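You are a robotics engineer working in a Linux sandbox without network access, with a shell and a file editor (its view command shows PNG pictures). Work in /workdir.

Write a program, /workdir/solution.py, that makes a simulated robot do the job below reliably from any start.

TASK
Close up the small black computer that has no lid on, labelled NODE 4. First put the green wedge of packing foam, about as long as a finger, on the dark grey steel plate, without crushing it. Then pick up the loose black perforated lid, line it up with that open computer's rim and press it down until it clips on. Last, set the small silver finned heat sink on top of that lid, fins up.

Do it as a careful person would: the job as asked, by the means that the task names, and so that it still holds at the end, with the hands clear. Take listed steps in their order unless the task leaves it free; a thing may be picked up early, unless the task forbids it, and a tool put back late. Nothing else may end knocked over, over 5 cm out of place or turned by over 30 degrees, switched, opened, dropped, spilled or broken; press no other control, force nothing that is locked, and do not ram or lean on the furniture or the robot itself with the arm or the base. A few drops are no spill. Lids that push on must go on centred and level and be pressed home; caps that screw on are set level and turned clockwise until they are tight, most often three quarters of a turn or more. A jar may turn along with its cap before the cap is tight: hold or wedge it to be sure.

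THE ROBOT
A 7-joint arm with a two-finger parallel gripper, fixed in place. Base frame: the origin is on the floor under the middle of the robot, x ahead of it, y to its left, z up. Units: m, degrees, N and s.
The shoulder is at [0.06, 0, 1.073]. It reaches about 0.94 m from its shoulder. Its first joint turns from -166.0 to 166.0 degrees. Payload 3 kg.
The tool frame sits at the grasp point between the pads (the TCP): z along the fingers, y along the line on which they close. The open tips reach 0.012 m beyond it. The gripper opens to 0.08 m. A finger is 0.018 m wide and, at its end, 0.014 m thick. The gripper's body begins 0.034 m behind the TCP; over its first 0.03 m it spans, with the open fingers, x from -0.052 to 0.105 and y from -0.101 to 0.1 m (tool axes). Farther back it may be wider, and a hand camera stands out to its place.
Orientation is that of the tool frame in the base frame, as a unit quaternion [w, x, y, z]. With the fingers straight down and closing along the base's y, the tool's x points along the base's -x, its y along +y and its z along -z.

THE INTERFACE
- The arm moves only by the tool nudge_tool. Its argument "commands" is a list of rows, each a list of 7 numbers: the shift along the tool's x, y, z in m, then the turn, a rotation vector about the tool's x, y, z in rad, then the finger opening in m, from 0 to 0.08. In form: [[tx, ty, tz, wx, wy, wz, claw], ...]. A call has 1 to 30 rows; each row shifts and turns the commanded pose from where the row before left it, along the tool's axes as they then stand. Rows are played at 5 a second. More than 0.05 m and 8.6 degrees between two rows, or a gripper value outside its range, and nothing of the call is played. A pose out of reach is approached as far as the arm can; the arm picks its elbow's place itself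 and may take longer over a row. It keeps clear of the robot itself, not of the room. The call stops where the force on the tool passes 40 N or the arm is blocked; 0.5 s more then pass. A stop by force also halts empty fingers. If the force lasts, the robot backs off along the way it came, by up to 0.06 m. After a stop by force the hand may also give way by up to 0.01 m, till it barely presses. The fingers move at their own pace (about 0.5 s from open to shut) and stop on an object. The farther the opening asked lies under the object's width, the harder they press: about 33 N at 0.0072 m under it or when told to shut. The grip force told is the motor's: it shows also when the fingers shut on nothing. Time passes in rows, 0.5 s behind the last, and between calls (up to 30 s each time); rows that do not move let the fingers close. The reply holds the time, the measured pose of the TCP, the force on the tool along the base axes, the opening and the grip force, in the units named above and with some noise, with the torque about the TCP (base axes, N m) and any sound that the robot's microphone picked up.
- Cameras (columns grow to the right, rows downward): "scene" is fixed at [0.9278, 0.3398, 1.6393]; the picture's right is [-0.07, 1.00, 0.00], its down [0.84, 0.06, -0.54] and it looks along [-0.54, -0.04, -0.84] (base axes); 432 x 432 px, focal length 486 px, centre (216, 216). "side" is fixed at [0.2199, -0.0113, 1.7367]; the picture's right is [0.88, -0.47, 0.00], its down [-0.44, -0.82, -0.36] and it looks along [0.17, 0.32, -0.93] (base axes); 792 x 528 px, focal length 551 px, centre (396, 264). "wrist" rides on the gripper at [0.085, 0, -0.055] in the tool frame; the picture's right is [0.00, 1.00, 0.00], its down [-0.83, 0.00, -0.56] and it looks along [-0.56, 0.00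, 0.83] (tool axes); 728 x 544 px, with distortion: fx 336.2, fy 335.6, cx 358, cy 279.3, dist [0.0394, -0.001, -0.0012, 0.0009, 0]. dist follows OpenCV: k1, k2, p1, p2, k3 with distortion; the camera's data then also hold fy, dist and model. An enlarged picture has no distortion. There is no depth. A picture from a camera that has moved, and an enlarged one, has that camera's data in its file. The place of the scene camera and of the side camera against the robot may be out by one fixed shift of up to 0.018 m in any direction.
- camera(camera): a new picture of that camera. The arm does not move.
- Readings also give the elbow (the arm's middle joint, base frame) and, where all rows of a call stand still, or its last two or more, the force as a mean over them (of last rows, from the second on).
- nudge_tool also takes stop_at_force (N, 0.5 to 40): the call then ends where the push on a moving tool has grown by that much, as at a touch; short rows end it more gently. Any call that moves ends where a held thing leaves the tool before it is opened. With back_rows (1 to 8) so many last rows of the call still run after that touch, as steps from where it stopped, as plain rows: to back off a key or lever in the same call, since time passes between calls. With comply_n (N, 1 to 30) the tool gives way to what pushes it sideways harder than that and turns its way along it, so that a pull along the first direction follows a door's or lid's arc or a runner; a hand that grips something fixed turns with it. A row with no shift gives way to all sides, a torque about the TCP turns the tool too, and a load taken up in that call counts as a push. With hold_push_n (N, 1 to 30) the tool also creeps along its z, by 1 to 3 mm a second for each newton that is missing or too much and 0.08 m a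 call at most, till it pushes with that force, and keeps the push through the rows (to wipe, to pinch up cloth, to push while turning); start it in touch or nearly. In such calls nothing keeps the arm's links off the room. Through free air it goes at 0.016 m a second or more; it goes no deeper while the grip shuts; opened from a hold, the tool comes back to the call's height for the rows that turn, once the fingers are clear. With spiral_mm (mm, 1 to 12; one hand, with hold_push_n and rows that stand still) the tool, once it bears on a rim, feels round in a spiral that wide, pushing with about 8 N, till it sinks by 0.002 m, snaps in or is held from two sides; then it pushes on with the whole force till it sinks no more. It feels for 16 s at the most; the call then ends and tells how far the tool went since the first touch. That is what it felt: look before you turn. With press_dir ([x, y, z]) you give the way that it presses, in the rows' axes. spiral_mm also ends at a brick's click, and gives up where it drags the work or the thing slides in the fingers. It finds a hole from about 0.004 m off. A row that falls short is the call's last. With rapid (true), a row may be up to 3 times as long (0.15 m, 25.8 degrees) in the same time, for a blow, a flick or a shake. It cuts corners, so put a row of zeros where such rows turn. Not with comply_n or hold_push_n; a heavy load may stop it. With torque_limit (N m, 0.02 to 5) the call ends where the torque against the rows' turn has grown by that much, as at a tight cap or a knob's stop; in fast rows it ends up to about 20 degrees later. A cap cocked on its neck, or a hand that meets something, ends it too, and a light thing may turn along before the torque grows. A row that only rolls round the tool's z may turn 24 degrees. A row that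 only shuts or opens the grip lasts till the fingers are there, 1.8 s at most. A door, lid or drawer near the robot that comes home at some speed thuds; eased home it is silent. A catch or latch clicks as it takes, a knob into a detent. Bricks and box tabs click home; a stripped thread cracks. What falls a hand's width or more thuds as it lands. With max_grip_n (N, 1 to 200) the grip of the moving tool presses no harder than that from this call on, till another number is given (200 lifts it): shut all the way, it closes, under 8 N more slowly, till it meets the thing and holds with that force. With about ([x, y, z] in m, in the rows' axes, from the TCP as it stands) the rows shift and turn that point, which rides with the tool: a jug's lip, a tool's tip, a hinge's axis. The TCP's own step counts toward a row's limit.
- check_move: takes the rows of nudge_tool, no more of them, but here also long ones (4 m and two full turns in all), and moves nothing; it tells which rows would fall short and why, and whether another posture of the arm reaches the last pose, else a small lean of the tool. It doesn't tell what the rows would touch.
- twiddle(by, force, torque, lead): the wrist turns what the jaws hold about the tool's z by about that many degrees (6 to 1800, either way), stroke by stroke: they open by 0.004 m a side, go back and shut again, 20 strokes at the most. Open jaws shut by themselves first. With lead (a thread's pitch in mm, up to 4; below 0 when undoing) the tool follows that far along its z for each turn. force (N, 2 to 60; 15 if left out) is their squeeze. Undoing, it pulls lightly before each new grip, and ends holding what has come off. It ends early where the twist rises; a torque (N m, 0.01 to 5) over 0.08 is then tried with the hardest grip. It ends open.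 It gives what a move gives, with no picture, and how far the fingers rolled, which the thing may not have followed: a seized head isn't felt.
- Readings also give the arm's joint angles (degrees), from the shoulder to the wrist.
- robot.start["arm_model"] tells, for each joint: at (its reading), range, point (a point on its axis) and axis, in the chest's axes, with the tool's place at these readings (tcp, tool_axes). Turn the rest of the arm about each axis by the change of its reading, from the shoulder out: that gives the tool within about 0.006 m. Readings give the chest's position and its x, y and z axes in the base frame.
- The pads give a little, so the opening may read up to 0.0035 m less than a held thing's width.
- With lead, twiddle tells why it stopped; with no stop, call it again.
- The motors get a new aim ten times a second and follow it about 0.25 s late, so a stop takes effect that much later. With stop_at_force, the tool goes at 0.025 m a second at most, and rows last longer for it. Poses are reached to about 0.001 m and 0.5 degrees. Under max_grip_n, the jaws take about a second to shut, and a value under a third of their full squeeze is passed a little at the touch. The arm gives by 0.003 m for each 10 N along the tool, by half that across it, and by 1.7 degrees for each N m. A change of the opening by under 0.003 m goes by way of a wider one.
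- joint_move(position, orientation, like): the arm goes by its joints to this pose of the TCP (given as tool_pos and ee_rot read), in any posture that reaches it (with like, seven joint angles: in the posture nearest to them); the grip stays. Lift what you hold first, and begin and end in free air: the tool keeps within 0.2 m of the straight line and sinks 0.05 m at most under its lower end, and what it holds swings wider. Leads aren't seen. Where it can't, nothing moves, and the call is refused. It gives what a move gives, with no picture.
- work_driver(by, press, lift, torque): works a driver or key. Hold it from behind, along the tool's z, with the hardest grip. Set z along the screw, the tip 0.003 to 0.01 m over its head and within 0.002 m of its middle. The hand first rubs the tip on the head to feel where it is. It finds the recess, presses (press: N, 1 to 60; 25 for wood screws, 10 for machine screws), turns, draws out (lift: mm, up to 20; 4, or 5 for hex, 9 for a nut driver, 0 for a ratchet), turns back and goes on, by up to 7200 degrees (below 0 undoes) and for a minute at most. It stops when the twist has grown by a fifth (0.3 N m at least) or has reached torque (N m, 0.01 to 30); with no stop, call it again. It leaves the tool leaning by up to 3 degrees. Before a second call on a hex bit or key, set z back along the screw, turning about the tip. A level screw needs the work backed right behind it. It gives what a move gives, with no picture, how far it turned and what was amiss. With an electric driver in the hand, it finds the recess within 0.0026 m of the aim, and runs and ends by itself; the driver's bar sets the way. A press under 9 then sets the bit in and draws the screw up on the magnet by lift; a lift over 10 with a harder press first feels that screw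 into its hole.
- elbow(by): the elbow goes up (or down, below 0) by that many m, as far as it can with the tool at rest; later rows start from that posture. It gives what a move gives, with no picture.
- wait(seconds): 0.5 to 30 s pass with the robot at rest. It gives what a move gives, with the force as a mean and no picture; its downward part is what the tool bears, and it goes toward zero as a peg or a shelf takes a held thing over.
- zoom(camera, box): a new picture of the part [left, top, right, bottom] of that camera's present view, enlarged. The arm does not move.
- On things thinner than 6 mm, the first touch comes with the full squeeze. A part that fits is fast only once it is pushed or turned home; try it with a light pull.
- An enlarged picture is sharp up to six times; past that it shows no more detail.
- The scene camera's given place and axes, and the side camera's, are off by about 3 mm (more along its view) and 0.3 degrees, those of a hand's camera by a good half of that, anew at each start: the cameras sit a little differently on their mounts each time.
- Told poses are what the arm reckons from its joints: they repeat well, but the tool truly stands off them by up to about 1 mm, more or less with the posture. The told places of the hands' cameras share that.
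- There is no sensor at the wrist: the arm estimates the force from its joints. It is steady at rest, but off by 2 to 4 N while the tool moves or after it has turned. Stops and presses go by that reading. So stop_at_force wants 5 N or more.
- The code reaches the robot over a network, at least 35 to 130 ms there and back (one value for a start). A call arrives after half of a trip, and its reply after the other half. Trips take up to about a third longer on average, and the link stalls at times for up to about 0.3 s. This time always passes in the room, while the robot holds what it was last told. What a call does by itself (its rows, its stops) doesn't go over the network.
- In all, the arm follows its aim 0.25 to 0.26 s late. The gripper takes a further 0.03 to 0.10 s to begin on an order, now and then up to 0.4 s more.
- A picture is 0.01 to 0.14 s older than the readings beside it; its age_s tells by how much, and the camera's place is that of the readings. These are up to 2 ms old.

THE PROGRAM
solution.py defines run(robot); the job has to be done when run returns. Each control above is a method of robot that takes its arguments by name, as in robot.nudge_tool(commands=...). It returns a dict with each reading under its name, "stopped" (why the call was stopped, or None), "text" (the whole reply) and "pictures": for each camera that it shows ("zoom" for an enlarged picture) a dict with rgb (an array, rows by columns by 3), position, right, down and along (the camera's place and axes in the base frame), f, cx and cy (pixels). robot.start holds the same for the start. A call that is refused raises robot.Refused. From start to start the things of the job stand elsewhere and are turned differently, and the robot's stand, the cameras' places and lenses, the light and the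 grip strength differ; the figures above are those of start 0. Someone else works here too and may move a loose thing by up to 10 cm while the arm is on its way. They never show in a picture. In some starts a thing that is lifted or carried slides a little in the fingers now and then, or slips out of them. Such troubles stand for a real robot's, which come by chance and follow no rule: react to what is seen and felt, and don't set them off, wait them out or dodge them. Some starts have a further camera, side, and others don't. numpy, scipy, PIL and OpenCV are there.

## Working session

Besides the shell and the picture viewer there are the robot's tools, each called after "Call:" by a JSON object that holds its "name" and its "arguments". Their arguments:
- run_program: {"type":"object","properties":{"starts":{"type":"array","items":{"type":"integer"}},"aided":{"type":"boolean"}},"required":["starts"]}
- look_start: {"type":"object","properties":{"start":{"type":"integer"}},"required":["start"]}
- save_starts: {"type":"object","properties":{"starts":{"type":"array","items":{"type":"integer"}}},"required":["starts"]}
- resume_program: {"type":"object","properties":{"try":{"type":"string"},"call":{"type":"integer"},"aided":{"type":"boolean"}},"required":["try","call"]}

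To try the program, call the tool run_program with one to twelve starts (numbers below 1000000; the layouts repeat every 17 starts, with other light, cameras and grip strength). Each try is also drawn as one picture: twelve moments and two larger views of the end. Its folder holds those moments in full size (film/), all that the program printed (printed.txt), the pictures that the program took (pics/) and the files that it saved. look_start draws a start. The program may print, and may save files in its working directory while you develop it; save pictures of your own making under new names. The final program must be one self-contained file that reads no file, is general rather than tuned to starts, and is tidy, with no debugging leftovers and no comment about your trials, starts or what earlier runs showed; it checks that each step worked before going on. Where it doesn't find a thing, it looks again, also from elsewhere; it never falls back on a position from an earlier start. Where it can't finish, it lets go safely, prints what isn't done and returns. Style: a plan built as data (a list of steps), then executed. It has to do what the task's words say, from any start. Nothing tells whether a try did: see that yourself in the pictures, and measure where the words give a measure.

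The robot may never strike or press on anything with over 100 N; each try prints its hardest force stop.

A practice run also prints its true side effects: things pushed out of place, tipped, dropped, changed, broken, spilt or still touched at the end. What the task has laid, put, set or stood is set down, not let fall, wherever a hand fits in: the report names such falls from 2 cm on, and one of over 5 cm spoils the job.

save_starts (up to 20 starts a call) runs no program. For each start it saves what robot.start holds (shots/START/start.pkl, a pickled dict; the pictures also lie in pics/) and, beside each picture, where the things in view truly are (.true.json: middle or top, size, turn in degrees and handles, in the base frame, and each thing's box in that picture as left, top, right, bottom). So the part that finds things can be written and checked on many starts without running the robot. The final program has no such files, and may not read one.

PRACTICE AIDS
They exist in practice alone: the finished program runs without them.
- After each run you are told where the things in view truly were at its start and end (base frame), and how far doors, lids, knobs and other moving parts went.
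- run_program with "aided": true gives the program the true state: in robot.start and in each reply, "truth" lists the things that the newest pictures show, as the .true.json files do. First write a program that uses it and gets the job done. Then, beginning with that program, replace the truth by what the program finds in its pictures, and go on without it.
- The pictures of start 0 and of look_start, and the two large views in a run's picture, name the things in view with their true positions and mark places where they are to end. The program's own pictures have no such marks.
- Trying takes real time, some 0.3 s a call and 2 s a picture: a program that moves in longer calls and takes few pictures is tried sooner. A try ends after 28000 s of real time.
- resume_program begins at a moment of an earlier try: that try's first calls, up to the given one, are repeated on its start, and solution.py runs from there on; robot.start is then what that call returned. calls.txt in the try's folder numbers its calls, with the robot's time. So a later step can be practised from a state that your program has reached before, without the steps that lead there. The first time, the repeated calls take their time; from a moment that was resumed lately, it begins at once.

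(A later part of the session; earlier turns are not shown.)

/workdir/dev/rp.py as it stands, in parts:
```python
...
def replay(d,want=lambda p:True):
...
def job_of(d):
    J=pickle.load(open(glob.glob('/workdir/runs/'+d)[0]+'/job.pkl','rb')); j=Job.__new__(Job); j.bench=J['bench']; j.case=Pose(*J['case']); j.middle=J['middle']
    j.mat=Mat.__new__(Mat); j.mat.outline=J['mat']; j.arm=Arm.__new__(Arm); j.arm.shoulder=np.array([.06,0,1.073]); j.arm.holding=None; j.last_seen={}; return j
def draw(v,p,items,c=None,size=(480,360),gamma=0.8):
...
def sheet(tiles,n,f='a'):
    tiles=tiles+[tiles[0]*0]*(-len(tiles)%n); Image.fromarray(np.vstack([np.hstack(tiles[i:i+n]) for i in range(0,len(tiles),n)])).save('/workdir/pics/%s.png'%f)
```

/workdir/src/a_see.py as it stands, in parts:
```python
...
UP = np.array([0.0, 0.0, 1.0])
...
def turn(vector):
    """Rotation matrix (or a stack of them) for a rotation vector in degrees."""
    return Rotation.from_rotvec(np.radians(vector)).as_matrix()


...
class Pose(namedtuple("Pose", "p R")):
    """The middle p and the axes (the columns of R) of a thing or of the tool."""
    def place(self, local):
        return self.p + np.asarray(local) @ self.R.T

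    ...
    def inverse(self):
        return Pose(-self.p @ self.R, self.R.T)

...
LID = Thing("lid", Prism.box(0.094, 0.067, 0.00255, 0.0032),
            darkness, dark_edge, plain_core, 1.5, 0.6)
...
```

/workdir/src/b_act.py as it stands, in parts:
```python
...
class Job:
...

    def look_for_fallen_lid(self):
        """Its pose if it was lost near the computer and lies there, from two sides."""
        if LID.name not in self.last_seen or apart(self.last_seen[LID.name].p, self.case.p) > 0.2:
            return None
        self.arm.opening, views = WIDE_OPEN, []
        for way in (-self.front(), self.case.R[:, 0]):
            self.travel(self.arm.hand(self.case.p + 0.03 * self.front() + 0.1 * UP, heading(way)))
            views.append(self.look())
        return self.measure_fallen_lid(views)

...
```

```bash
cd /workdir && cat src/a_see.py
```

```text
"""Close up the open computer: foam wedge onto the steel plate, lid clipped on, heat sink on top.

The fixed cameras tell roughly where things are, the wrist camera measures each thing just before
the hand goes to it, and touch and sound confirm the rest. PLAN, at the end, lists the steps.
Units are metres, degrees and newtons; places are in the base frame unless a name says otherwise.
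"""
from collections import namedtuple

import cv2
import numpy as np
from scipy.optimize import least_squares
from scipy.spatial.transform import Rotation, Slerp

UP = np.array([0.0, 0.0, 1.0])


# ---------------------------------------------------------------------------------- geometry

def turn(vector):
    """Rotation matrix (or a stack of them) for a rotation vector in degrees."""
    return Rotation.from_rotvec(np.radians(vector)).as_matrix()


def unit(vector):
    return vector / (np.linalg.norm(vector, axis=-1, keepdims=True) + 1e-12)


def ramp(value, low, high):
    """0 at low, 1 at high, linear in between."""
    return np.clip((value - low) / (high - low), 0.0, 1.0)


def apart(a, b):
    """Horizontal distance."""
    return np.linalg.norm((a - b)[..., :2], axis=-1)


def heading(vector):
    return np.degrees(np.arctan2(vector[1], vector[0]))


def at_height(point, z):
    return np.array([point[0], point[1], z])


def best(entries):
    """Of tuples that begin with a score, the one with the highest."""
    return max(entries, key=lambda entry: entry[0])


class Pose(namedtuple("Pose", "p R")):
    """The middle p and the axes (the columns of R) of a thing or of the tool."""

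    def place(self, local):
        return self.p + np.asarray(local) @ self.R.T

    def carry(self, local_pose):
        return Pose(self.place(local_pose.p), self.R @ local_pose.R)

    def inverse(self):
        return Pose(-self.p @ self.R, self.R.T)

    @property
    def yaw(self):
        return heading(self.R[:, 0])

    @property
    def tilt(self):
        return np.degrees(np.arccos(min(1.0, abs(self.R[2, 2]))))


class Prism:
    """A convex upright prism with rounded corners: points along its edges, each with the normals
    of the two faces that meet there, and points inside it."""

    def __init__(self, corners, height, radius=0.0):
        corners = np.c_[corners, np.zeros(len(corners))]
        sides = np.roll(corners, -1, axis=0) - corners
        lengths, normals = np.linalg.norm(sides, axis=1), np.cross(unit(sides), UP)
        edges = []
        for i, (corner, length, normal) in enumerate(zip(corners, lengths, normals)):
            gap = (radius + 0.001) / length
            for cap in (UP, -UP):
                edges += [(corner + s * sides[i] + cap * height / 2, normal, cap, 0.0)
                          for s in np.linspace(gap, 1 - gap, 3 * round(32 * length / lengths.sum()))]
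            axis = corner - radius * (normal + normals[i - 1])
            edges += [(axis + s * height * UP, normal, normals[i - 1], radius)
                      for s in np.linspace(-0.4, 0.4, 3 * round(20 * height / lengths.sum()))]
        self.edges = [np.array(column) for column in zip(*edges)]
        ring = np.linspace(corners, corners + sides, 3, endpoint=False).reshape(-1, 3)
        self.core = np.r_[0.65 * ring, 0.3 * corners]
        self.vertices = np.r_[corners + UP * height / 2, corners - UP * height / 2]
        self.width, self.length = sorted(np.ptp(corners[:, :2], axis=0))
        self.height = height

    @classmethod
    def box(cls, length, width, height, radius=0.0):
        signs = np.array([(1, 1), (-1, 1), (-1, -1), (1, -1)])
        return cls(signs * (length / 2, width / 2), height, radius)

    def covers(self, local, margin=0.0):
        """Whether points in the prism's frame are over or under the box round it."""
        return (np.abs(local[..., :2]) < self.vertices[:, :2].max(0) + margin).all(-1)

    def outline(self, eyes, every=1):
        """For eyes (n, 3) in the prism's frame: edge points, the direction that leads out of the
        silhouette at each, and whether each lies on the silhouette."""
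        points, one, other, radii = (column[every // 2::every] for column in self.edges)
        to_one, to_other = (eyes @ face.T - (points * face).sum(1) for face in (one, other))
        outward = unit(np.abs(to_other)[..., None] * one + np.abs(to_one)[..., None] * other)
        return points + radii[:, None] * outward, outward, (to_one > 0) != (to_other > 0)


# ---------------------------------------------------------------------------------- pictures

class View:
    """A picture with its camera. Colours are NaN where the picture shows nothing of use."""

    def __init__(self, picture, shift=0.0):
        self.eye = np.array(picture["position"], float) + shift
        self.axes = np.array([picture[key] for key in ("right", "down", "along")], float)
        self.focal = np.array([picture["f"], picture.get("fy", picture["f"])], float)
        self.centre = np.array([picture["cx"], picture["cy"]], float) - 0.5
        self.dist = picture.get("dist")
        self.rgb = cv2.GaussianBlur(np.asarray(picture["rgb"], np.float32), (0, 0), 0.7)

    @property
    def pose(self):
        return Pose(self.eye, Rotation.from_matrix(self.axes.T).as_matrix())

    def aim(self, z, through=None):
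        """Where the camera's axis, or its line of sight through a point, is at the height z."""
        sight = self.axes[2] if through is None else through - self.eye
        return self.eye + sight * (z - self.eye[2]) / sight[..., 2:]

    def balance(self, cast):
        """Take that much greenness (one number, or one for each pixel) out of the picture."""
        self.rgb[..., 1] = (self.rgb[..., 1] + 8) * np.exp(-cast) - 8
        return self

    def pixels(self, points):
        x, y, depth = np.moveaxis((points - self.eye) @ self.axes.T, -1, 0)
        depth = np.maximum(depth, 0.3 * np.hypot(x, y) + 1e-6)
        x, y = x / depth, y / depth
        if self.dist is not None:
            k1, k2, p1, p2, k3 = map(float, self.dist)
            r2 = x * x + y * y
            gain = 1 + r2 * (k1 + r2 * (k2 + r2 * k3)) + 2 * (p1 * y + p2 * x)
            x, y = x * gain + p2 * r2, y * gain + p1 * r2
        return np.stack([x, y], -1) * self.focal + self.centre

    def read(self, pixels):
        return cv2.remap(self.rgb, pixels.astype(np.float32), None, cv2.INTER_LINEAR,
                         borderMode=cv2.BORDER_CONSTANT, borderValue=(np.nan,) * 3)

    def colours(self, points):
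        """Logarithmic colours at a 2-D array of places."""
        return np.log(self.read(self.pixels(points)) + 8)

    def silhouette(self, points):
        mask = np.zeros(self.rgb.shape[:2], np.uint8)
        cv2.fillConvexPoly(mask, cv2.convexHull(np.round(self.pixels(points)).astype(np.int32)), 1)
        return mask > 0

    def hide(self, points):
        self.rgb[self.silhouette(points)] = np.nan

    def grain(self, point):
        """The size of a pixel at that place."""
        return np.linalg.norm(point - self.eye) / self.focal[0]

    def edges(self, points, outward, reach):
        """The strongest dark-to-bright edge within reach (pixels) of each point: where it is,
        its normal in the picture, and whether it is distinct."""
        pixels = self.pixels(points)
        ahead = self.pixels(points + 0.001 * outward) - pixels
        along = self.pixels(points + 0.001 * np.cross(outward, unit(points - self.eye))) - pixels
        normals = unit(along[:, ::-1] * (1, -1))
        normals *= np.sign((normals * ahead).sum(-1, keepdims=True))
        steps = np.arange(-reach - 1, reach + 1.25, 0.5)
        profile = self.read(pixels[:, None] + steps[:, None] * normals[:, None]) @ LUMINANCE
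        dark, bright = np.maximum(profile[:, :-4], 0), np.maximum(profile[:, 4:], 0)
        contrast = np.nan_to_num((bright - dark) / (bright + dark + 20))
        rise = np.nan_to_num(bright ** GAMMA - dark ** GAMMA)
        steps = steps[2:-2]
        offset = steps[contrast.argmax(1)]
        for _ in range(2):
            weight = np.maximum(rise, 0) ** 2 * ramp(np.abs(steps - offset[:, None]), 2.5, 2.0)
            offset = (weight * steps).sum(1) / (weight.sum(1) + 1e-9)
        distinct = (contrast.max(1) > 0.08) & np.isfinite(profile).all(1)
        return pixels + offset[:, None] * normals, normals, distinct


def grid(centre, radius, step):
    """A level square of places around centre."""
    ticks = np.arange(-radius, radius + step / 2, step)
    x, y = np.meshgrid(ticks, ticks)
    return centre + np.stack([x, y, np.zeros_like(x)], -1)


def local_mean(values, width):
    """Mean over a window so many cells wide, leaving out NaN."""
    known = np.isfinite(values).astype(np.float32)
    total, share = (cv2.GaussianBlur(a, (0, 0), width / 3.5) for a in (np.nan_to_num(values), known))
    return np.where(known > 0, total / (share + 1e-6), np.nan)


def peaks(places, values, spacing, count):
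    """The places of the highest values, at least spacing apart."""
    values, found = np.nan_to_num(values, nan=-np.inf), []
    while len(found) < count and np.isfinite(values.max()):
        found.append(places[np.unravel_index(values.argmax(), values.shape)])
        values[apart(places, found[-1]) < spacing] = -np.inf
    return found


LUMINANCE = np.float32([0.5, 0.4, 0.1])
GAMMA = 2.2                        # turns pixel values into light, in which blur is even
MAT_GREEN = 0.07                   # the mat's greenness in a view without a colour cast


def darkness(colours):
    return -colours @ LUMINANCE


def greenness(colours):
    return colours @ np.float32([-0.65, 1.0, -0.35])


def greyness(colours):
    """High for grey, low for the warm brown of the bench."""
    return colours[..., 1] - colours[..., 0]


def coolness(colours):
    """High for bare metal, low for the bench."""
    return colours[..., 2] - colours[..., 0]


# ---------------------------------------------------------------------------------- the things

def dark_edge(inside, outside):
    darker = darkness(inside) - darkness(outside)
    return np.tanh(np.maximum(darker - 0.1, 0) / 0.5) * ramp(darkness(inside), -4.7, -4.1)


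def steel_edge(inside, outside):
    darker = darkness(inside) - darkness(outside)
    return (ramp(greyness(inside) - greyness(outside), 0.015, 0.08) * ramp(darker, -0.45, -0.2)
            * ramp(greenness(inside), 0.06, 0.03))


def steel_colour(colours):
    bench = np.nanmedian(colours, axis=(0, 1))
    return steel_edge(colours, bench) * ramp(darkness(colours) - darkness(bench), 1.3, 1.0)


def foam_colour(colours):
    """Greener than the bench and the plate, less so than a circuit board."""
    green = greenness(colours)
    return ramp(green, 0.028, 0.052) * ramp(green, 0.25, 0.2) * ramp(colours[..., 1], 3.4, 3.8)


def foam_edge(inside, outside):
    return foam_colour(inside) * (1 - foam_colour(outside))


def silver_edge(inside, outside):
    """Bare metal mirrors the room, so any change of colour may be its edge."""
    step = inside - outside
    return ramp(np.abs(coolness(step)) + np.abs(greenness(step)) + np.abs(darkness(step)) / 8, 0.05, 0.25)


def plain_core(core, rim):
    return ramp(np.abs(darkness(core) - darkness(rim)), 0.7, 0.35)


def open_core(core, rim):
    """An open computer shows some green board or green foam, where a closed one is black."""
    return ramp(masked_mean(ramp(greenness(core), 0.0, 0.04), True), 0.1, 0.4)[:, None]


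def silver_core(core, rim):
    return ramp(coolness(core) - coolness(rim), -0.25, -0.1)


def foam_core(core, rim):
    return foam_colour(core)


# cue: the colour measure in which it stands out; edge, core: how well colours suit it (0 to 1);
# blur: how many pixels its outline is smeared; enough: the likeness from which it counts as seen.
Thing = namedtuple("Thing", "name shape cue edge core blur enough")

PLATE = Thing("steel plate", Prism.box(0.110, 0.250, 0.005),
              steel_colour, steel_edge, plain_core, 3.5, 0.6)
LID = Thing("lid", Prism.box(0.094, 0.067, 0.00255, 0.0032),
            darkness, dark_edge, plain_core, 1.5, 0.6)
CASE = Thing("open computer", Prism.box(0.094, 0.067, 0.0235, 0.0032),
             darkness, dark_edge, open_core, 1.5, 0.4)
CLOSED = Thing("closed computer", Prism.box(0.094, 0.067, 0.02605, 0.0032),
               darkness, dark_edge, plain_core, 1.5, 0.3)
WEDGE = Thing("foam wedge",
              Prism([(-0.0223, -0.0118), (0.008, -0.0123), (0.040, -0.0108), (0.0275, -0.0008),
                     (0.0122, 0.0112), (-0.023, 0.0122)], 0.018, 0.001),
              foam_colour, foam_edge, foam_core, 2.0, 0.55)
SINK = Thing("heat sink", Prism.box(0.028, 0.028, 0.011),
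             coolness, silver_edge, silver_core, 2.0, 0.57)
FIN_PITCH = 0.0038
FAINT_FINS = 0.5                   # the likeness to the heat sink that is worth a closer look


def masked_mean(values, mask):
    mask = mask & np.isfinite(values)
    return np.where(mask, values, 0).sum(1) / np.maximum(mask.sum(1), 1)


def likeness(view, thing, middles, axes, band):
    """How well the view bears out each pose of the thing, from 0 to 1. Colours are compared a
    band inside and outside of the silhouette; what is out of sight counts as doubtful."""
    def colours(local):
        return view.colours(middles[:, None] + local @ axes.transpose(0, 2, 1))

    eyes = np.einsum("ni,nij->nj", view.eye - middles, axes)
    points, outward, on_outline = thing.shape.outline(eyes, every=3)
    band = max(band, thing.blur * view.grain(middles[0]))
    inside, outside = colours(points - band * outward), colours(points + band * outward)
    edge = masked_mean(np.nan_to_num(thing.edge(inside, outside), nan=0.4), on_outline)
    rim = masked_mean(inside, on_outline[..., None])[:, None]
    return edge * masked_mean(thing.core(colours(thing.shape.core), rim), True)


def search(views, thing, seeds, shift, rise, yaw=180.0, tilt=0.0, count=300):
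    """The best (likeness, pose) near the seed poses, by a random search that narrows. The other
    arguments tell how far off the seeds may be; height changes along the line of sight."""
    random = np.random.default_rng(0)
    seed_middles, seed_axes = np.array([s.p for s in seeds]), np.array([s.R for s in seeds])
    sight = views[-1].eye - seed_middles
    doubt = np.array([shift, shift, rise, tilt, tilt, yaw])
    per_length = np.array([sight[0, 2], 120.0, 120.0, 80.0]) / thing.shape.length
    origins = np.arange(4 * count) % len(seeds)
    offsets = random.normal(size=(len(origins), 6)) * doubt
    offsets[:len(seeds)] = 0
    for spread in np.geomspace(0.7 * shift, 0.5 * views[-1].grain(seed_middles[0]), 10):
        middles = (seed_middles[origins] + offsets[:, :3] * (1, 1, 0)
                   + offsets[:, 2:3] * (sight / sight[:, 2:])[origins])
        axes = turn(offsets[:, 3:] * (1, 1, 0)) @ turn(offsets[:, 3:] * UP) @ seed_axes[origins]
        band = np.clip(spread, 0.0012, thing.shape.width / 5)
        scores = np.mean([likeness(view, thing, middles, axes, band) for view in views], axis=0)
        order = np.argsort(0.004 * ((offsets / (doubt + 1e-9))[:, :5] ** 2).sum(1) - scores)
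        kept = np.resize(order[:count // 12], count)
        noise = random.normal(size=(count, 6)) * np.minimum(doubt, spread * np.r_[1, 1, per_length])
        noise[:count // 12] = 0
        origins, offsets = origins[kept], offsets[kept] + 0.6 * noise
    return scores[order[0]], Pose(middles[order[0]], axes[order[0]])


def spot(view, thing, z, allowed, rise, count=10):
    """Candidates (likeness, pose) for a thing that lies about level, at about the height z and
    in an allowed place, the best first."""
    shape = thing.shape
    step = shape.width / 8
    places = grid(z * UP, 1.0, step)
    colours = view.colours(places)
    colours[~allowed(places)] = np.nan
    if np.isnan(colours).all():
        return []
    cue = thing.cue(colours)
    stands_out = local_mean(cue, shape.width / step) - local_mean(cue, 1.6 * shape.length / step)
    found = [search([view], thing, [Pose(place, np.eye(3))], shape.length / 7, rise, count=150)
             for place in peaks(places, stands_out, shape.length * 0.7, count)]
    return sorted((entry for entry in found if allowed(entry[1].p)), key=lambda entry: -entry[0])


def fit_edges(views, model, doubt, reaches):
    """Least-squares fit of a model to dark-to-bright edges. model(view, offsets) gives points and
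    their directions to the bright side; doubt is how large each offset is likely to be. Returns
    the offsets and the share of the visible points that have an edge on them."""
    offsets, doubt = np.zeros(len(doubt)), np.array(doubt, float)

    def misses(trial):
        return np.concatenate([
            ((view.pixels(model(view, trial)[0][used]) - pixels[used]) * normals[used]).sum(1)
            for view, pixels, normals, used in found])

    for reach in reaches:
        found, visible = [], 0
        for view in views:
            points, outward, wanted = model(view, offsets)
            pixels, normals, distinct = view.edges(points, outward, reach)
            found.append((view, pixels, normals, wanted & distinct))
            visible += (wanted & np.isfinite(view.colours(points[None])[0, :, 0])).sum()
        offsets = least_squares(lambda trial: np.r_[soften(misses(trial), reach / 6), trial / doubt],
                                offsets, x_scale=doubt, max_nfev=20).x
    return offsets, (np.abs(misses(offsets)) < 1.8).sum() / max(visible, 12)


def soften(misses, scale):
    """Residuals whose squares give the Cauchy loss, so that stray edges count little."""
    return np.sign(misses) * scale * np.sqrt(np.log1p((misses / scale) ** 2))


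def refine(views, shape, pose, doubt, reaches=(8, 4, 3)):
    """(share, pose) of a black thing fitted to its outline. doubt tells how far it may be shifted
    along and turned about its own axes."""
    def moved(offsets):
        return pose.carry(Pose(offsets[:3], turn(offsets[3:])))

    def model(view, offsets):
        trial = moved(offsets)
        points, outward, on_outline = shape.outline(trial.inverse().place(view.eye)[None])
        return trial.place(points[0]), outward[0] @ trial.R.T, on_outline[0]

    offsets, share = fit_edges(views, model, doubt, reaches)
    return share, moved(offsets)


def cover_overhang(views, blacks, squared):
    """The level pose of the lid, as near to squared as may be, that covers the most of what the
    views show as dark as their blacks, and the least of the rest."""
    places = grid(squared.p, 0.12, 0.001)
    votes = np.mean([np.nan_to_num(2 * ramp(darkness(view.colours(places)) - black, -0.55, -0.25) - 1)
                     for view, black in zip(views, blacks)], axis=0)
    toll = 12000 * apart(places, squared.p) + 1e6 * (apart(places, squared.p) > 0.04)
    found = []
    for yaw in range(-30, 31, 2):
        axes = turn(yaw * UP) @ squared.R
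        footprint = LID.shape.covers(grid(np.zeros(3), 0.06, 0.001) @ axes)
        gain = cv2.filter2D(np.float32(votes), -1, np.float32(footprint)) - toll - 5 * abs(yaw)
        found.append((gain.max(), Pose(peaks(places, gain, 0, 1)[0], axes)))
    return best(found)[1]


def find_fins(view, centre, radius):
    """(likeness, pose) of the square of even stripes that upright fins make, for a heat sink whose
    middle is as high as centre."""
    step = FIN_PITCH / 4.2
    window = (round(SINK.shape.width / step) | 1,) * 2
    lift = 0.35 * SINK.shape.height * UP
    places = grid(centre + lift, radius + SINK.shape.width, step)
    shade = darkness(view.colours(places))
    detail = np.clip(np.nan_to_num(shade - local_mean(shade, 7)), -0.12, 0.12)
    energy = cv2.blur(detail * detail, window) + 0.045 ** 2
    within = apart(places, centre) <= radius
    ticks = 2j * np.pi * np.arange(len(places)) * step / FIN_PITCH

    def strongest(angle):
        across = turn(angle * UP)[:, 1]
        wave = detail * np.outer(*np.exp(across[[1, 0], None] * ticks).astype(np.complex64))
        power = cv2.blur(wave.real, window) ** 2 + cv2.blur(wave.imag, window) ** 2
        evenness = np.sqrt(2 * power / energy)
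        cell = np.unravel_index((cv2.blur(evenness, (7, 7)) * within).argmax(), evenness.shape)
        return evenness[cell], angle, cell

    _, angle, _ = max(map(strongest, range(0, 180, 5)))
    evenness, angle, cell = max(map(strongest, range(angle - 3, angle + 4)))
    return evenness, Pose(places[cell] - lift, turn(angle * UP))


def spot_sink(view, centre, radius):
    """(likeness, pose) of the heat sink around centre, judged by its stripes and its outline."""
    squares = spot(view, SINK, centre[2], lambda places: apart(places, centre) < radius, 0.0, 3)
    found = []
    for _, seed in [find_fins(view, centre, radius)] + squares[:2]:
        evenness, fins = find_fins(view, seed.p, 0.005)
        outline, square = search([view], SINK, [fins], 0.003, 0.0, yaw=0.0, count=60)
        found.append((0.7 * evenness + 0.3 * outline, Pose((fins.p + 2 * square.p) / 3, fins.R)))
    return best(found)


def surface_height(views, centre, heights):
    """The height at which two views agree best about the pattern around centre, and how well."""
    def agreement(z):
        places = grid(at_height(centre, z), 0.15, 0.0015)
        shades = [darkness(view.colours(places)) for view in views]
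        a, b = (np.clip(np.nan_to_num(shade - local_mean(shade, 12)), -0.1, 0.1) for shade in shades)
        return (a * b).sum() / np.sqrt((a * a).sum() * (b * b).sum() + 1e-9)

    z = max(heights, key=agreement)
    z = max(z + np.linspace(-0.006, 0.006, 25), key=agreement)
    return z, agreement(z)


def green_cast(view, case):
    """How much too green the view shows the mat round the open computer."""
    places = grid(case.p - UP * CASE.shape.height / 2, 0.09, 0.003)
    green = local_mean(greenness(view.colours(places)), 3)[np.abs(apart(places, case.p) - 0.072) < 0.012]
    return np.nanpercentile(green, 75) - MAT_GREEN if np.isfinite(green).any() else 0.0


class Mat:
    """The raised green mat that the computers stand on, as far as one view shows it."""

    def __init__(self, view, case, true_middle):
        """case is the open computer as that view shows it; its true middle corrects the view."""
        places = grid(case.p - UP * CASE.shape.height / 2, 0.7, 0.004)
        colours = view.colours(places)
        green = local_mean(greenness(colours), 3)
        beside = np.abs(apart(places, case.p) - 0.07) < 0.012
        threshold = 0.65 * (MAT_GREEN + green_cast(view, case)) + 0.35 * np.nanpercentile(green, 30)
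        mask = cv2.morphologyEx(np.uint8(green > threshold), cv2.MORPH_OPEN, np.ones((3, 3)))
        _, labels = cv2.connectedComponents(cv2.dilate(mask | beside, np.ones((7, 7))))
        ours = (labels == labels[beside][0]) & (mask > 0)
        points = np.r_[places[ours], case.place(CASE.shape.vertices)]
        points += true_middle - view.aim(true_middle[2], case.p)
        self.outline = cv2.convexHull(np.float32(points[:, :2]))[:, 0]

    def gap(self, points):
        """How far the points are outside of the mat; below 0 over it."""
        sides = unit(np.roll(self.outline, -1, axis=0) - self.outline)
        normals = sides[:, ::-1] * (1, -1)
        return (points[..., :2] @ normals.T - (self.outline * normals).sum(1)).max(-1)
```

```bash
cd /workdir && cat src/z_dev.py dev/sab_all.py /tmp/o.py dev/rp.py dev/lg dev/res.py dev/ed.py; ls runs | tail -8
```

```text
# ======================= DEV HARNESS (not part of the final program) =======================
import json as _json, time as _time, traceback as _tb, functools as _ft
np.set_printoptions(precision=4, suppress=True, linewidth=220)
_LOG = open("log.txt", "w"); _PICS = []; _S = {}; _J = {}
def _log(*x): print(*x, file=_LOG, flush=True)
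def _fmt(x):
    if isinstance(x, Pose): return "Pose(%s yaw %.1f tilt %.1f)" % (x.p, x.yaw, x.tilt)
    if isinstance(x, Thing): return x.name
    if isinstance(x, (tuple, list)): return "[" + ", ".join(_fmt(y) for y in x[:4]) + "]"
    if isinstance(x, (float, np.floating)): return "%.4f" % x
    if isinstance(x, (View, Job, Arm, Prism)) or callable(x): return "."
    return str(x)
_N = {'W': 'foam wedge', 'L': 'black computer lid', 'C': 'studded computer', 'H': 'heat sink', 'P': 'steel plate'}
def _truth(r):
    ch = []
    for k in 'WCLHP':
        c = [t for t in r.get('truth') or [] if t['name'] == _N[k]]
        if k == 'L' and c: c = [t for t in c if not (abs(t['centre'][2] - 0.831) < 0.002 and 0.15 < np.linalg.norm(np.array(t['centre'][:2]) - _S['C'][:2]) < 0.22)]
        if k == 'C' and c: c = [t for t in c if np.linalg.norm(np.array(t['centre'][:2]) - _S.get('C', _S['W'])[:2]) < 0.13]
        if not c: continue
        t = c[0]; v = np.array([*t['centre'], t['yaw'], t['tilt']])
        if k not in _S or np.abs(v - _S[k]).max() > 1e-4: ch.append(f"{k}={v.tolist()}")
        _S[k] = v
    return ch
class _Robot:
    def __init__(s, r): s.r = r; s.start = dict(r.start); s.Refused = r.Refused; s.n = 0; _log('start', *_truth(r.start))
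    def __getattr__(s, name):
        def f(**k):
            r = getattr(s.r, name)(**k); s.n += 1
            if name in ('camera', 'zoom'):
                ch = _truth(r); a = _J['job'].arm
                _log('  #%d' % s.n, name, k, *ch)
                _PICS.append(dict(n=s.n, tag=[f.name for f in _tb.extract_stack() if f.name in Job.__dict__], p=a.pose.p.tolist(), R=a.pose.R.tolist(), w=a.width, lens=a.lens_shift.tolist(), cast=float(a.cast), hold=a.holding and a.holding.name, case=_J['job'].case and [x.tolist() for x in _J['job'].case], S={k: v.tolist() for k, v in _S.items()}))
                _json.dump(_PICS, open('pics.json', 'w'))
            else:
                o = {a: b for a, b in k.items() if a != 'commands'}
                _log('  #%d' % s.n, r['clock'], name[:5], len(k.get('commands', [])), o or '', r['tool_pos'], 'F', r['wrist_force'], 'w', r['width'], r['gripper_force'], 'q', [round(x) for x in r['joint angles']], (r['stopped'] or '')[-45:], r.get('heard') or '', 'OOR' if 'out of reach' in r['text'] else '', *_truth(r))
                _J['clock'] = r['clock']
            return r
        return f
def _wrap(fn, name):
    @_ft.wraps(fn)
    def g(*a, **k):
        t = _time.process_time(); _J['d'] = _J.get('d', 0) + (name in ('spot', 'spot_sink'))
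        try: r = fn(*a, **k)
        finally: _J['d'] -= name in ('spot', 'spot_sink')
        if not _J['d']: _log(name, *[x.name for x in a if isinstance(x, Thing)], '->', _fmt(r), 't%.1f' % (_time.process_time() - t))
        return r
    return g
for _n in ('search', 'spot', 'refine', 'spot_sink', 'surface_height'): globals()[_n] = _wrap(globals()[_n], _n)
_init = Job.__init__
def _i(s, r): _init(s, r); _J['job'] = s
Job.__init__ = _i
def _act(fn):
    def g(job):
        _log('==', fn.__name__)
        try: fn(job)
        except Exception as e: _log('!!', repr(e)); raise
    return g
PLAN = [s._replace(fetch=s.fetch and _act(s.fetch), actions=[_act(a) for a in s.actions]) for s in PLAN]
Job.recover = _act(Job.recover)
for _n in ('measure_wedge', 'measure_lid', 'measure_sink', 'measure_fallen_lid'): setattr(Job, _n, _wrap(getattr(Job, _n), _n))
_run = run
def run(robot):
    r = _Robot(robot); _J['robot'] = r
    if 'dev_setup' in globals(): dev_setup(r)
    _run(r)
    j = _J['job']; a = j.arm
    import pickle; pickle.dump(dict(bench=j.bench, case=j.case and tuple(j.case), mat=j.mat and j.mat.outline, middle=j.middle), open('job.pkl', 'wb'))
    print('clock', _J['clock'], 'calls', r.n, 'bench %.4f' % j.bench, 'lens', a.lens_shift * 1000)
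    b = a.bearing(a.pose.p)
    a.line(Pose(a.around(b, 0.45, 1.1), turn((b + 120) * UP) @ turn((0, -30, 0)) @ np.diag([-1., 1, -1])), 0.04); robot.camera(camera='wrist')
# staged drops between porch and case; STAGE = {'L': n, 'H': n, 'W': n}, RANGE = {'L': (lo, hi) mm}
def dev_setup(r): _J['rng']=np.random.default_rng(int(r.start['pictures']['scene']['rgb'].sum())%99991+SEED)
def _rel(job,k):
    l=job.case.inverse().place(_S[k][:3]); return '(x%.0f y%.0f z%.3f yaw%.0f tilt%.0f)'%(l[0]*1000,(_S[k][:3]-job.case.p)@job.front()*1000,_S[k][2],(_S[k][3]-job.case.yaw+90)%180-90,_S[k][4])
def _stage(k,goal):
    def f(job):
        if STAGE.get(k,0)<=0: return
        STAGE[k]-=1; g=_J['rng']; a=job.arm; way=job.front(); s=goal(job); th=a.holding
        lo,hi=RANGE[k][g.integers(len(RANGE[k]))]
        y,x,yaw=g.uniform(lo,hi),g.normal()*5,g.normal()*6
        p=s.p+(y*way+x*job.case.R[:,0])/1000; p=at_height(p,job.cruise(p)); R=turn(yaw*UP)@s.R@turn((0,g.normal()*4,0))
        if job.mat.gap(a.pose.p)>0.05: job.pass_porch(s.R)
        job.travel(Pose(p,R)); a.holding=None; w=a.width; a.opening=min(w+0.012,0.08); a.play([np.zeros(6)]*2); a.opening=0.0
        a.line(Pose(p+0.02*way*(1 if k=='W' else -1),R)); a.holding=th
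        print('DROP',k,round(y),'#',_J['robot'].n,_rel(job,k)); raise Setback('-')
    return f
_G={'lay_wedge':_stage('W',lambda j:Pose(j.case.p,j.arm.pose.R)),'seat_lid':_stage('L',Job.seat),'set_sink_down':_stage('H',Job.perch)}
PLAN=[s._replace(actions=[g]+s.actions) if g else s for s,g in zip(PLAN,[None]*3+[_G['lay_wedge'],_G['seat_lid'],None,_G['set_sink_down'],None])]
PLAN=[s._replace(patience=s.patience+4*bool(s.fetch)) for s in PLAN]
_dl=Job.draw_lid_clear
def _dl2(job,lid): _dl(job,lid); print('  drawn to',_rel(job,'L')); raise Setback('-')
Job.draw_lid_clear=_dl2
SEED=0; STAGE={'L':3,'H':3}; RANGE={'L':[(5,115)],'H':[(25,95)]}
import sys,time,pickle,json,glob,os,types; sys.path[:0]=['/workdir/dev']
exec(compile(open('/workdir/src/a_see.py').read()+open('/workdir/src/b_act.py').read(),'sol','exec'))
from util import load
from PIL import Image
np.set_printoptions(precision=2,suppress=True,linewidth=200)
def replay(d,want=lambda p:True):
    d=glob.glob('/workdir/runs/'+d)[0]; P=json.load(open(d+'/pics.json'))
    F=[f for f in sorted(glob.glob(d+'/pics/*.png')) if not os.path.basename(f).startswith('000')]
    F=F[len(F)-len(P)-1:]
    for p,f in zip(P,F):
        p['file']=f; p['tool']=tool=Pose(np.array(p['p']),np.array(p['R'])); p['S']={k:np.array(x) for k,x in p['S'].items()}; p['cam']=f.split('_')[-1][:-4]; p['run']=os.path.basename(d)
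        if not want(p): continue
        v=View(load(f),tool.R@p['lens'] if p['cam']=='wrist' else 0).balance(p.get('cast',0) if p['cam']=='wrist' else 0)
        if p['cam']=='wrist':
            for s in (1,-1): v.hide(tool.place([[x*hx,s*(p['w']/2+y),z] for x in (1,-1) for hx,ys,z in ((0.0105,(-0.001,0.015),0.0135),(0.012,(-0.001,0.03),-0.036)) for y in ys]))
        yield p,v
def job_of(d):
    J=pickle.load(open(glob.glob('/workdir/runs/'+d)[0]+'/job.pkl','rb')); j=Job.__new__(Job); j.bench=J['bench']; j.case=Pose(*J['case']); j.middle=J['middle']
    j.mat=Mat.__new__(Mat); j.mat.outline=J['mat']; j.arm=Arm.__new__(Arm); j.arm.shoulder=np.array([.06,0,1.073]); j.arm.holding=None; j.last_seen={}; return j
def draw(v,p,items,c=None,size=(480,360),gamma=0.8):
    im=(255*(load(p['file'])['rgb']/255.)**gamma).astype(np.uint8)
    for th,q in items:
        if q is None: continue
        V=q.place(th.shape.vertices); n=len(V)//2
        for W,col in ((V[n:],(0,128,255)),(V[:n],(255,0,0))): cv2.polylines(im,[np.round(v.pixels(W)*8).astype(np.int32)],True,col,1,cv2.LINE_AA,3)
    if c is None: im=cv2.resize(im,size,interpolation=cv2.INTER_AREA)
    else: im=cv2.getRectSubPix(im,size,tuple(v.pixels(c)))
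    cv2.putText(im,'%s #%d'%(p['run'],p['n']),(3,12),0,0.45,(0,255,255)); return im
def sheet(tiles,n,f='a'):
    tiles=tiles+[tiles[0]*0]*(-len(tiles)%n); Image.fromarray(np.vstack([np.hstack(tiles[i:i+n]) for i in range(0,len(tiles),n)])).save('/workdir/pics/%s.png'%f)
#!/bin/bash
# dev/lg run from to  : compact log lines
grep -v -e "camera {'camera': 'wrist'}$" -e '^spot ' /workdir/runs/$1/log.txt | awk '/^search foam/{l=$0;n++;next} {if(n==1)print l; n=0; print}' | sed -e 's/ q \[[^]]*\]//; s/Pose//; s/ t[0-9.]*$//; s/nudge //; s/{.stop_at_force.: 6}/S6/; s/l; the commanded pose is now the measured one/LEFT/; s/ the row.s line, as far along as the tool got/TOUCH/; s/camera {.camera.: //; s/, /,/g; s/  */ /g' | cut -c1-170 | sed -n "${2:-1},${3:-\$}p"
"""python3 dev/res.py RUN call first_step [extra.py...] : build solution.py for resume_program"""
import sys,json,pickle,subprocess,glob,numpy as np
run,call,step=sys.argv[1],int(sys.argv[2]),int(sys.argv[3]); d='/workdir/runs/'+run
J=pickle.load(open(d+'/job.pkl','rb')); P=[p for p in json.load(open(d+'/pics.json')) if p['n']<=call][-1]
side=bool(glob.glob(d+'/pics/*side.png'))
open('/tmp/res.py','w').write(f'''
def dev_setup(r):
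    r.start["arm_model"]={{"point":[[0.06,0,0]]}}
    r.start["pictures"]={{c: r.r.camera(camera=c)["pictures"][c] for c in {['scene','wrist']+['side']*side}}}
_i0=Job.__init__
def _i1(s,r):
    _i0(s,r); s.bench={J['bench']}; s.case=Pose(np.array({J['case'][0].tolist()}),np.array({J['case'][1].tolist()})); s.middle=np.array({J['middle'].tolist()})
    s.mat=Mat.__new__(Mat); s.mat.outline=np.array({J['mat'].tolist()}); s.arm.lens_shift=np.array({P['lens']}); s.arm.cast={P['cast']}
    _P={P['S'].get('P')}
    if _P: s.last_seen[PLATE.name]=Pose(np.array(_P[:3]),turn(_P[3]*UP))
    s.arm.opening=min(s.arm.width,0.08)
    if 'dev_job' in globals(): dev_job(s)
Job.__init__=_i1
_S.update({{k:np.array(v) for k,v in {P['S']}.items()}})
PLAN=PLAN[{step}:]
''')
subprocess.run(['/workdir/build.sh','/tmp/res.py']+sys.argv[4:])
class F:
    def __init__(s,f): s.f='/workdir/src/'+f; s.s=open(s.f).read()
    def r(s,a,b):
        assert s.s.count(a)==1,(s.s.count(a),a); s.s=s.s.replace(a,b); return s
    def between(s,a,b,new):
        assert s.s.count(a)==1,(s.s.count(a),a); i=s.s.index(a); j=s.s.index(b,i+1); s.s=s.s[:i]+new+s.s[j:]; return s
    def save(s): open(s.f,'w').write(s.s)
045_start230
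045_start246
046_start401
046_start402
046_start403
046_start404
046_start405
046_start406
```

```bash
cd /workdir && cat runs/046_start401/printed.txt; dev/lg 046_start401 | grep -n "#49 " ; dev/lg 046_start401 | awk '/#49 /{f=1} f{print; n++} n>32{exit}'
```

```text
DROP L 12 # 49 (x-5 y13 z0.830 yaw2 tilt0)
  SB 108 the lid is nowhere to be seen
  SB 166 the lid is nowhere to be seen
  SB 224 the lid is nowhere to be seen
DROP L 21 # 242 (x2 y22 z0.830 yaw-0 tilt0)
  SB 301 the lid is nowhere to be seen
Not done: clip the lid onto the open computer; see that the lid is on; set the heat sink on the lid, fins up; take the hand away.
clock 529.8 calls 306 bench 0.7799 lens [-1.9854  2.0914  0.4444]
61: #49 73.1 3 [0.7186,0.2767,0.8642] F [-2.8,-0.8,-3.2] w 0.0 31.8 
 #49 73.1 3 [0.7186,0.2767,0.8642] F [-2.8,-0.8,-3.2] w 0.0 31.8 
== recover
 #50 73.9 1 [0.7185,0.2767,0.8644] F [-2.5,-0.7,-2.8] w 0.0 31.9 
 #51 74.7 1 [0.7186,0.2767,0.8644] F [-2.2,-1.1,-3.0] w 0.0 31.9 
 #52 75.5 1 [0.7185,0.2767,0.8644] F [-2.6,-0.7,-2.8] w 0.0 31.7 
 #53 76.7 2 [0.7186,0.2767,0.8644] F [-3.0,-1.0,-3.2] w 0.015 0.0 
 #54 77.7 2 [0.7186,0.2767,0.8644] F [-3.2,-1.0,-3.3] w 0.015 0.1 
== pick_lid
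 #55 81.3 15 [0.6813,0.2826,0.9179] F [1.0,4.6,-2.0] w 0.08 0.1 
 #57 84.8 14 [0.6815,0.2832,0.9173] F [-0.4,0.1,0.2] w 0.08 0.1 
search open computer -> [0.0000,([0.711 0.2817 0.8177] yaw 87.3 tilt 0.0)]
search open computer -> [0.0000,([0.711 0.2817 0.8177] yaw 87.3 tilt 0.0)]
search lid -> [0.3970,([0.6965 0.2814 0.8058] yaw 88.8 tilt 5.0)]
search lid -> [0.3929,([0.6908 0.2792 0.8238] yaw 89.9 tilt 36.5)]
search lid -> [0.1775,([0.6486 0.2812 0.81 ] yaw 89.4 tilt 2.3)]
search lid -> [0.2142,([0.6445 0.2832 0.799 ] yaw 88.1 tilt 39.0)]
search lid -> [0.2659,([0.5976 0.2869 0.782 ] yaw 88.4 tilt 6.0)]
search lid -> [0.2162,([0.6058 0.294 0.7971] yaw 91.3 tilt 24.1)]
refine -> [0.4286,([0.6966 0.2813 0.8083] yaw 88.5 tilt 6.1)]
refine -> [0.7273,([0.6988 0.277 0.8326] yaw 89.1 tilt 0.0)]
measure_fallen_lid -> None
 #59 87.5 2 [0.6982,0.2766,0.9181] F [-2.3,1.5,-1.0] w 0.08 0.0 
search lid -> [0.3356,([0.6012 0.283 0.8015] yaw -92.8 tilt 2.9)]
refine -> [0.4062,([0.6007 0.2795 0.7997] yaw -92.6 tilt 3.3)]
measure_lid -> None
 #61 91.4 14 [0.6969,0.2776,0.9338] F [1.1,3.8,-1.5] w 0.08 0.0 
search lid -> [0.3531,([0.594 0.35 0.8042] yaw -129.2 tilt 2.4)]
refine -> [0.3333,([0.5939 0.3507 0.8046] yaw -126.9 tilt 1.1)]
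measure_lid -> None
 #63 'scene'}
 #64 'side'}
 #65 96.6 14 [0.7113,0.2818,0.9185] F [-0.8,0.8,-2.2] w 0.08 0.1 
search lid -> [0.3531,([0.5802 0.2835 0.7877] yaw -2.3 tilt 4.1)]
```

```bash
cd /workdir && cat > /tmp/t.py <<'E'
from rp import *
j=job_of('046_start401'); T=[]
for p,v in replay('046_start401',lambda p:'look_for_fallen_lid' in p['tag']):
    L=p['S']['L']; tr=Pose(L[:3],turn(L[3]*UP))
    print(p['n'],L, j.case.inverse().place(L[:3])*1000)
    T.append(draw(v,p,[(LID,tr)],c=j.case.p,size=(420,360)))
sheet(T[:8],4)
E
cd dev && python3 - < /tmp/t.py
```

```text
56 [  0.7    0.28   0.83 -91.     0.  ] [-5.29 12.75 12.28]
58 [  0.7    0.28   0.83 -91.     0.  ] [-5.29 12.75 12.28]
114 [  0.7    0.28   0.83 -91.     0.  ] [-5.29 12.75 12.28]
116 [  0.7    0.28   0.83 -91.     0.  ] [-5.29 12.75 12.28]
172 [  0.7    0.28   0.83 -91.     0.  ] [-5.29 12.75 12.28]
174 [  0.7    0.28   0.83 -91.     0.  ] [-5.29 12.75 12.28]
230 [  0.7    0.28   0.83 -91.     0.  ] [-5.29 12.75 12.28]
232 [  0.7    0.28   0.83 -91.     0.  ] [-5.29 12.75 12.28]
249 [  0.69   0.28   0.83 -93.     0.  ] [ 2.29 22.11 12.28]
251 [  0.69   0.28   0.83 -93.     0.  ] [ 2.29 22.11 12.28]
```

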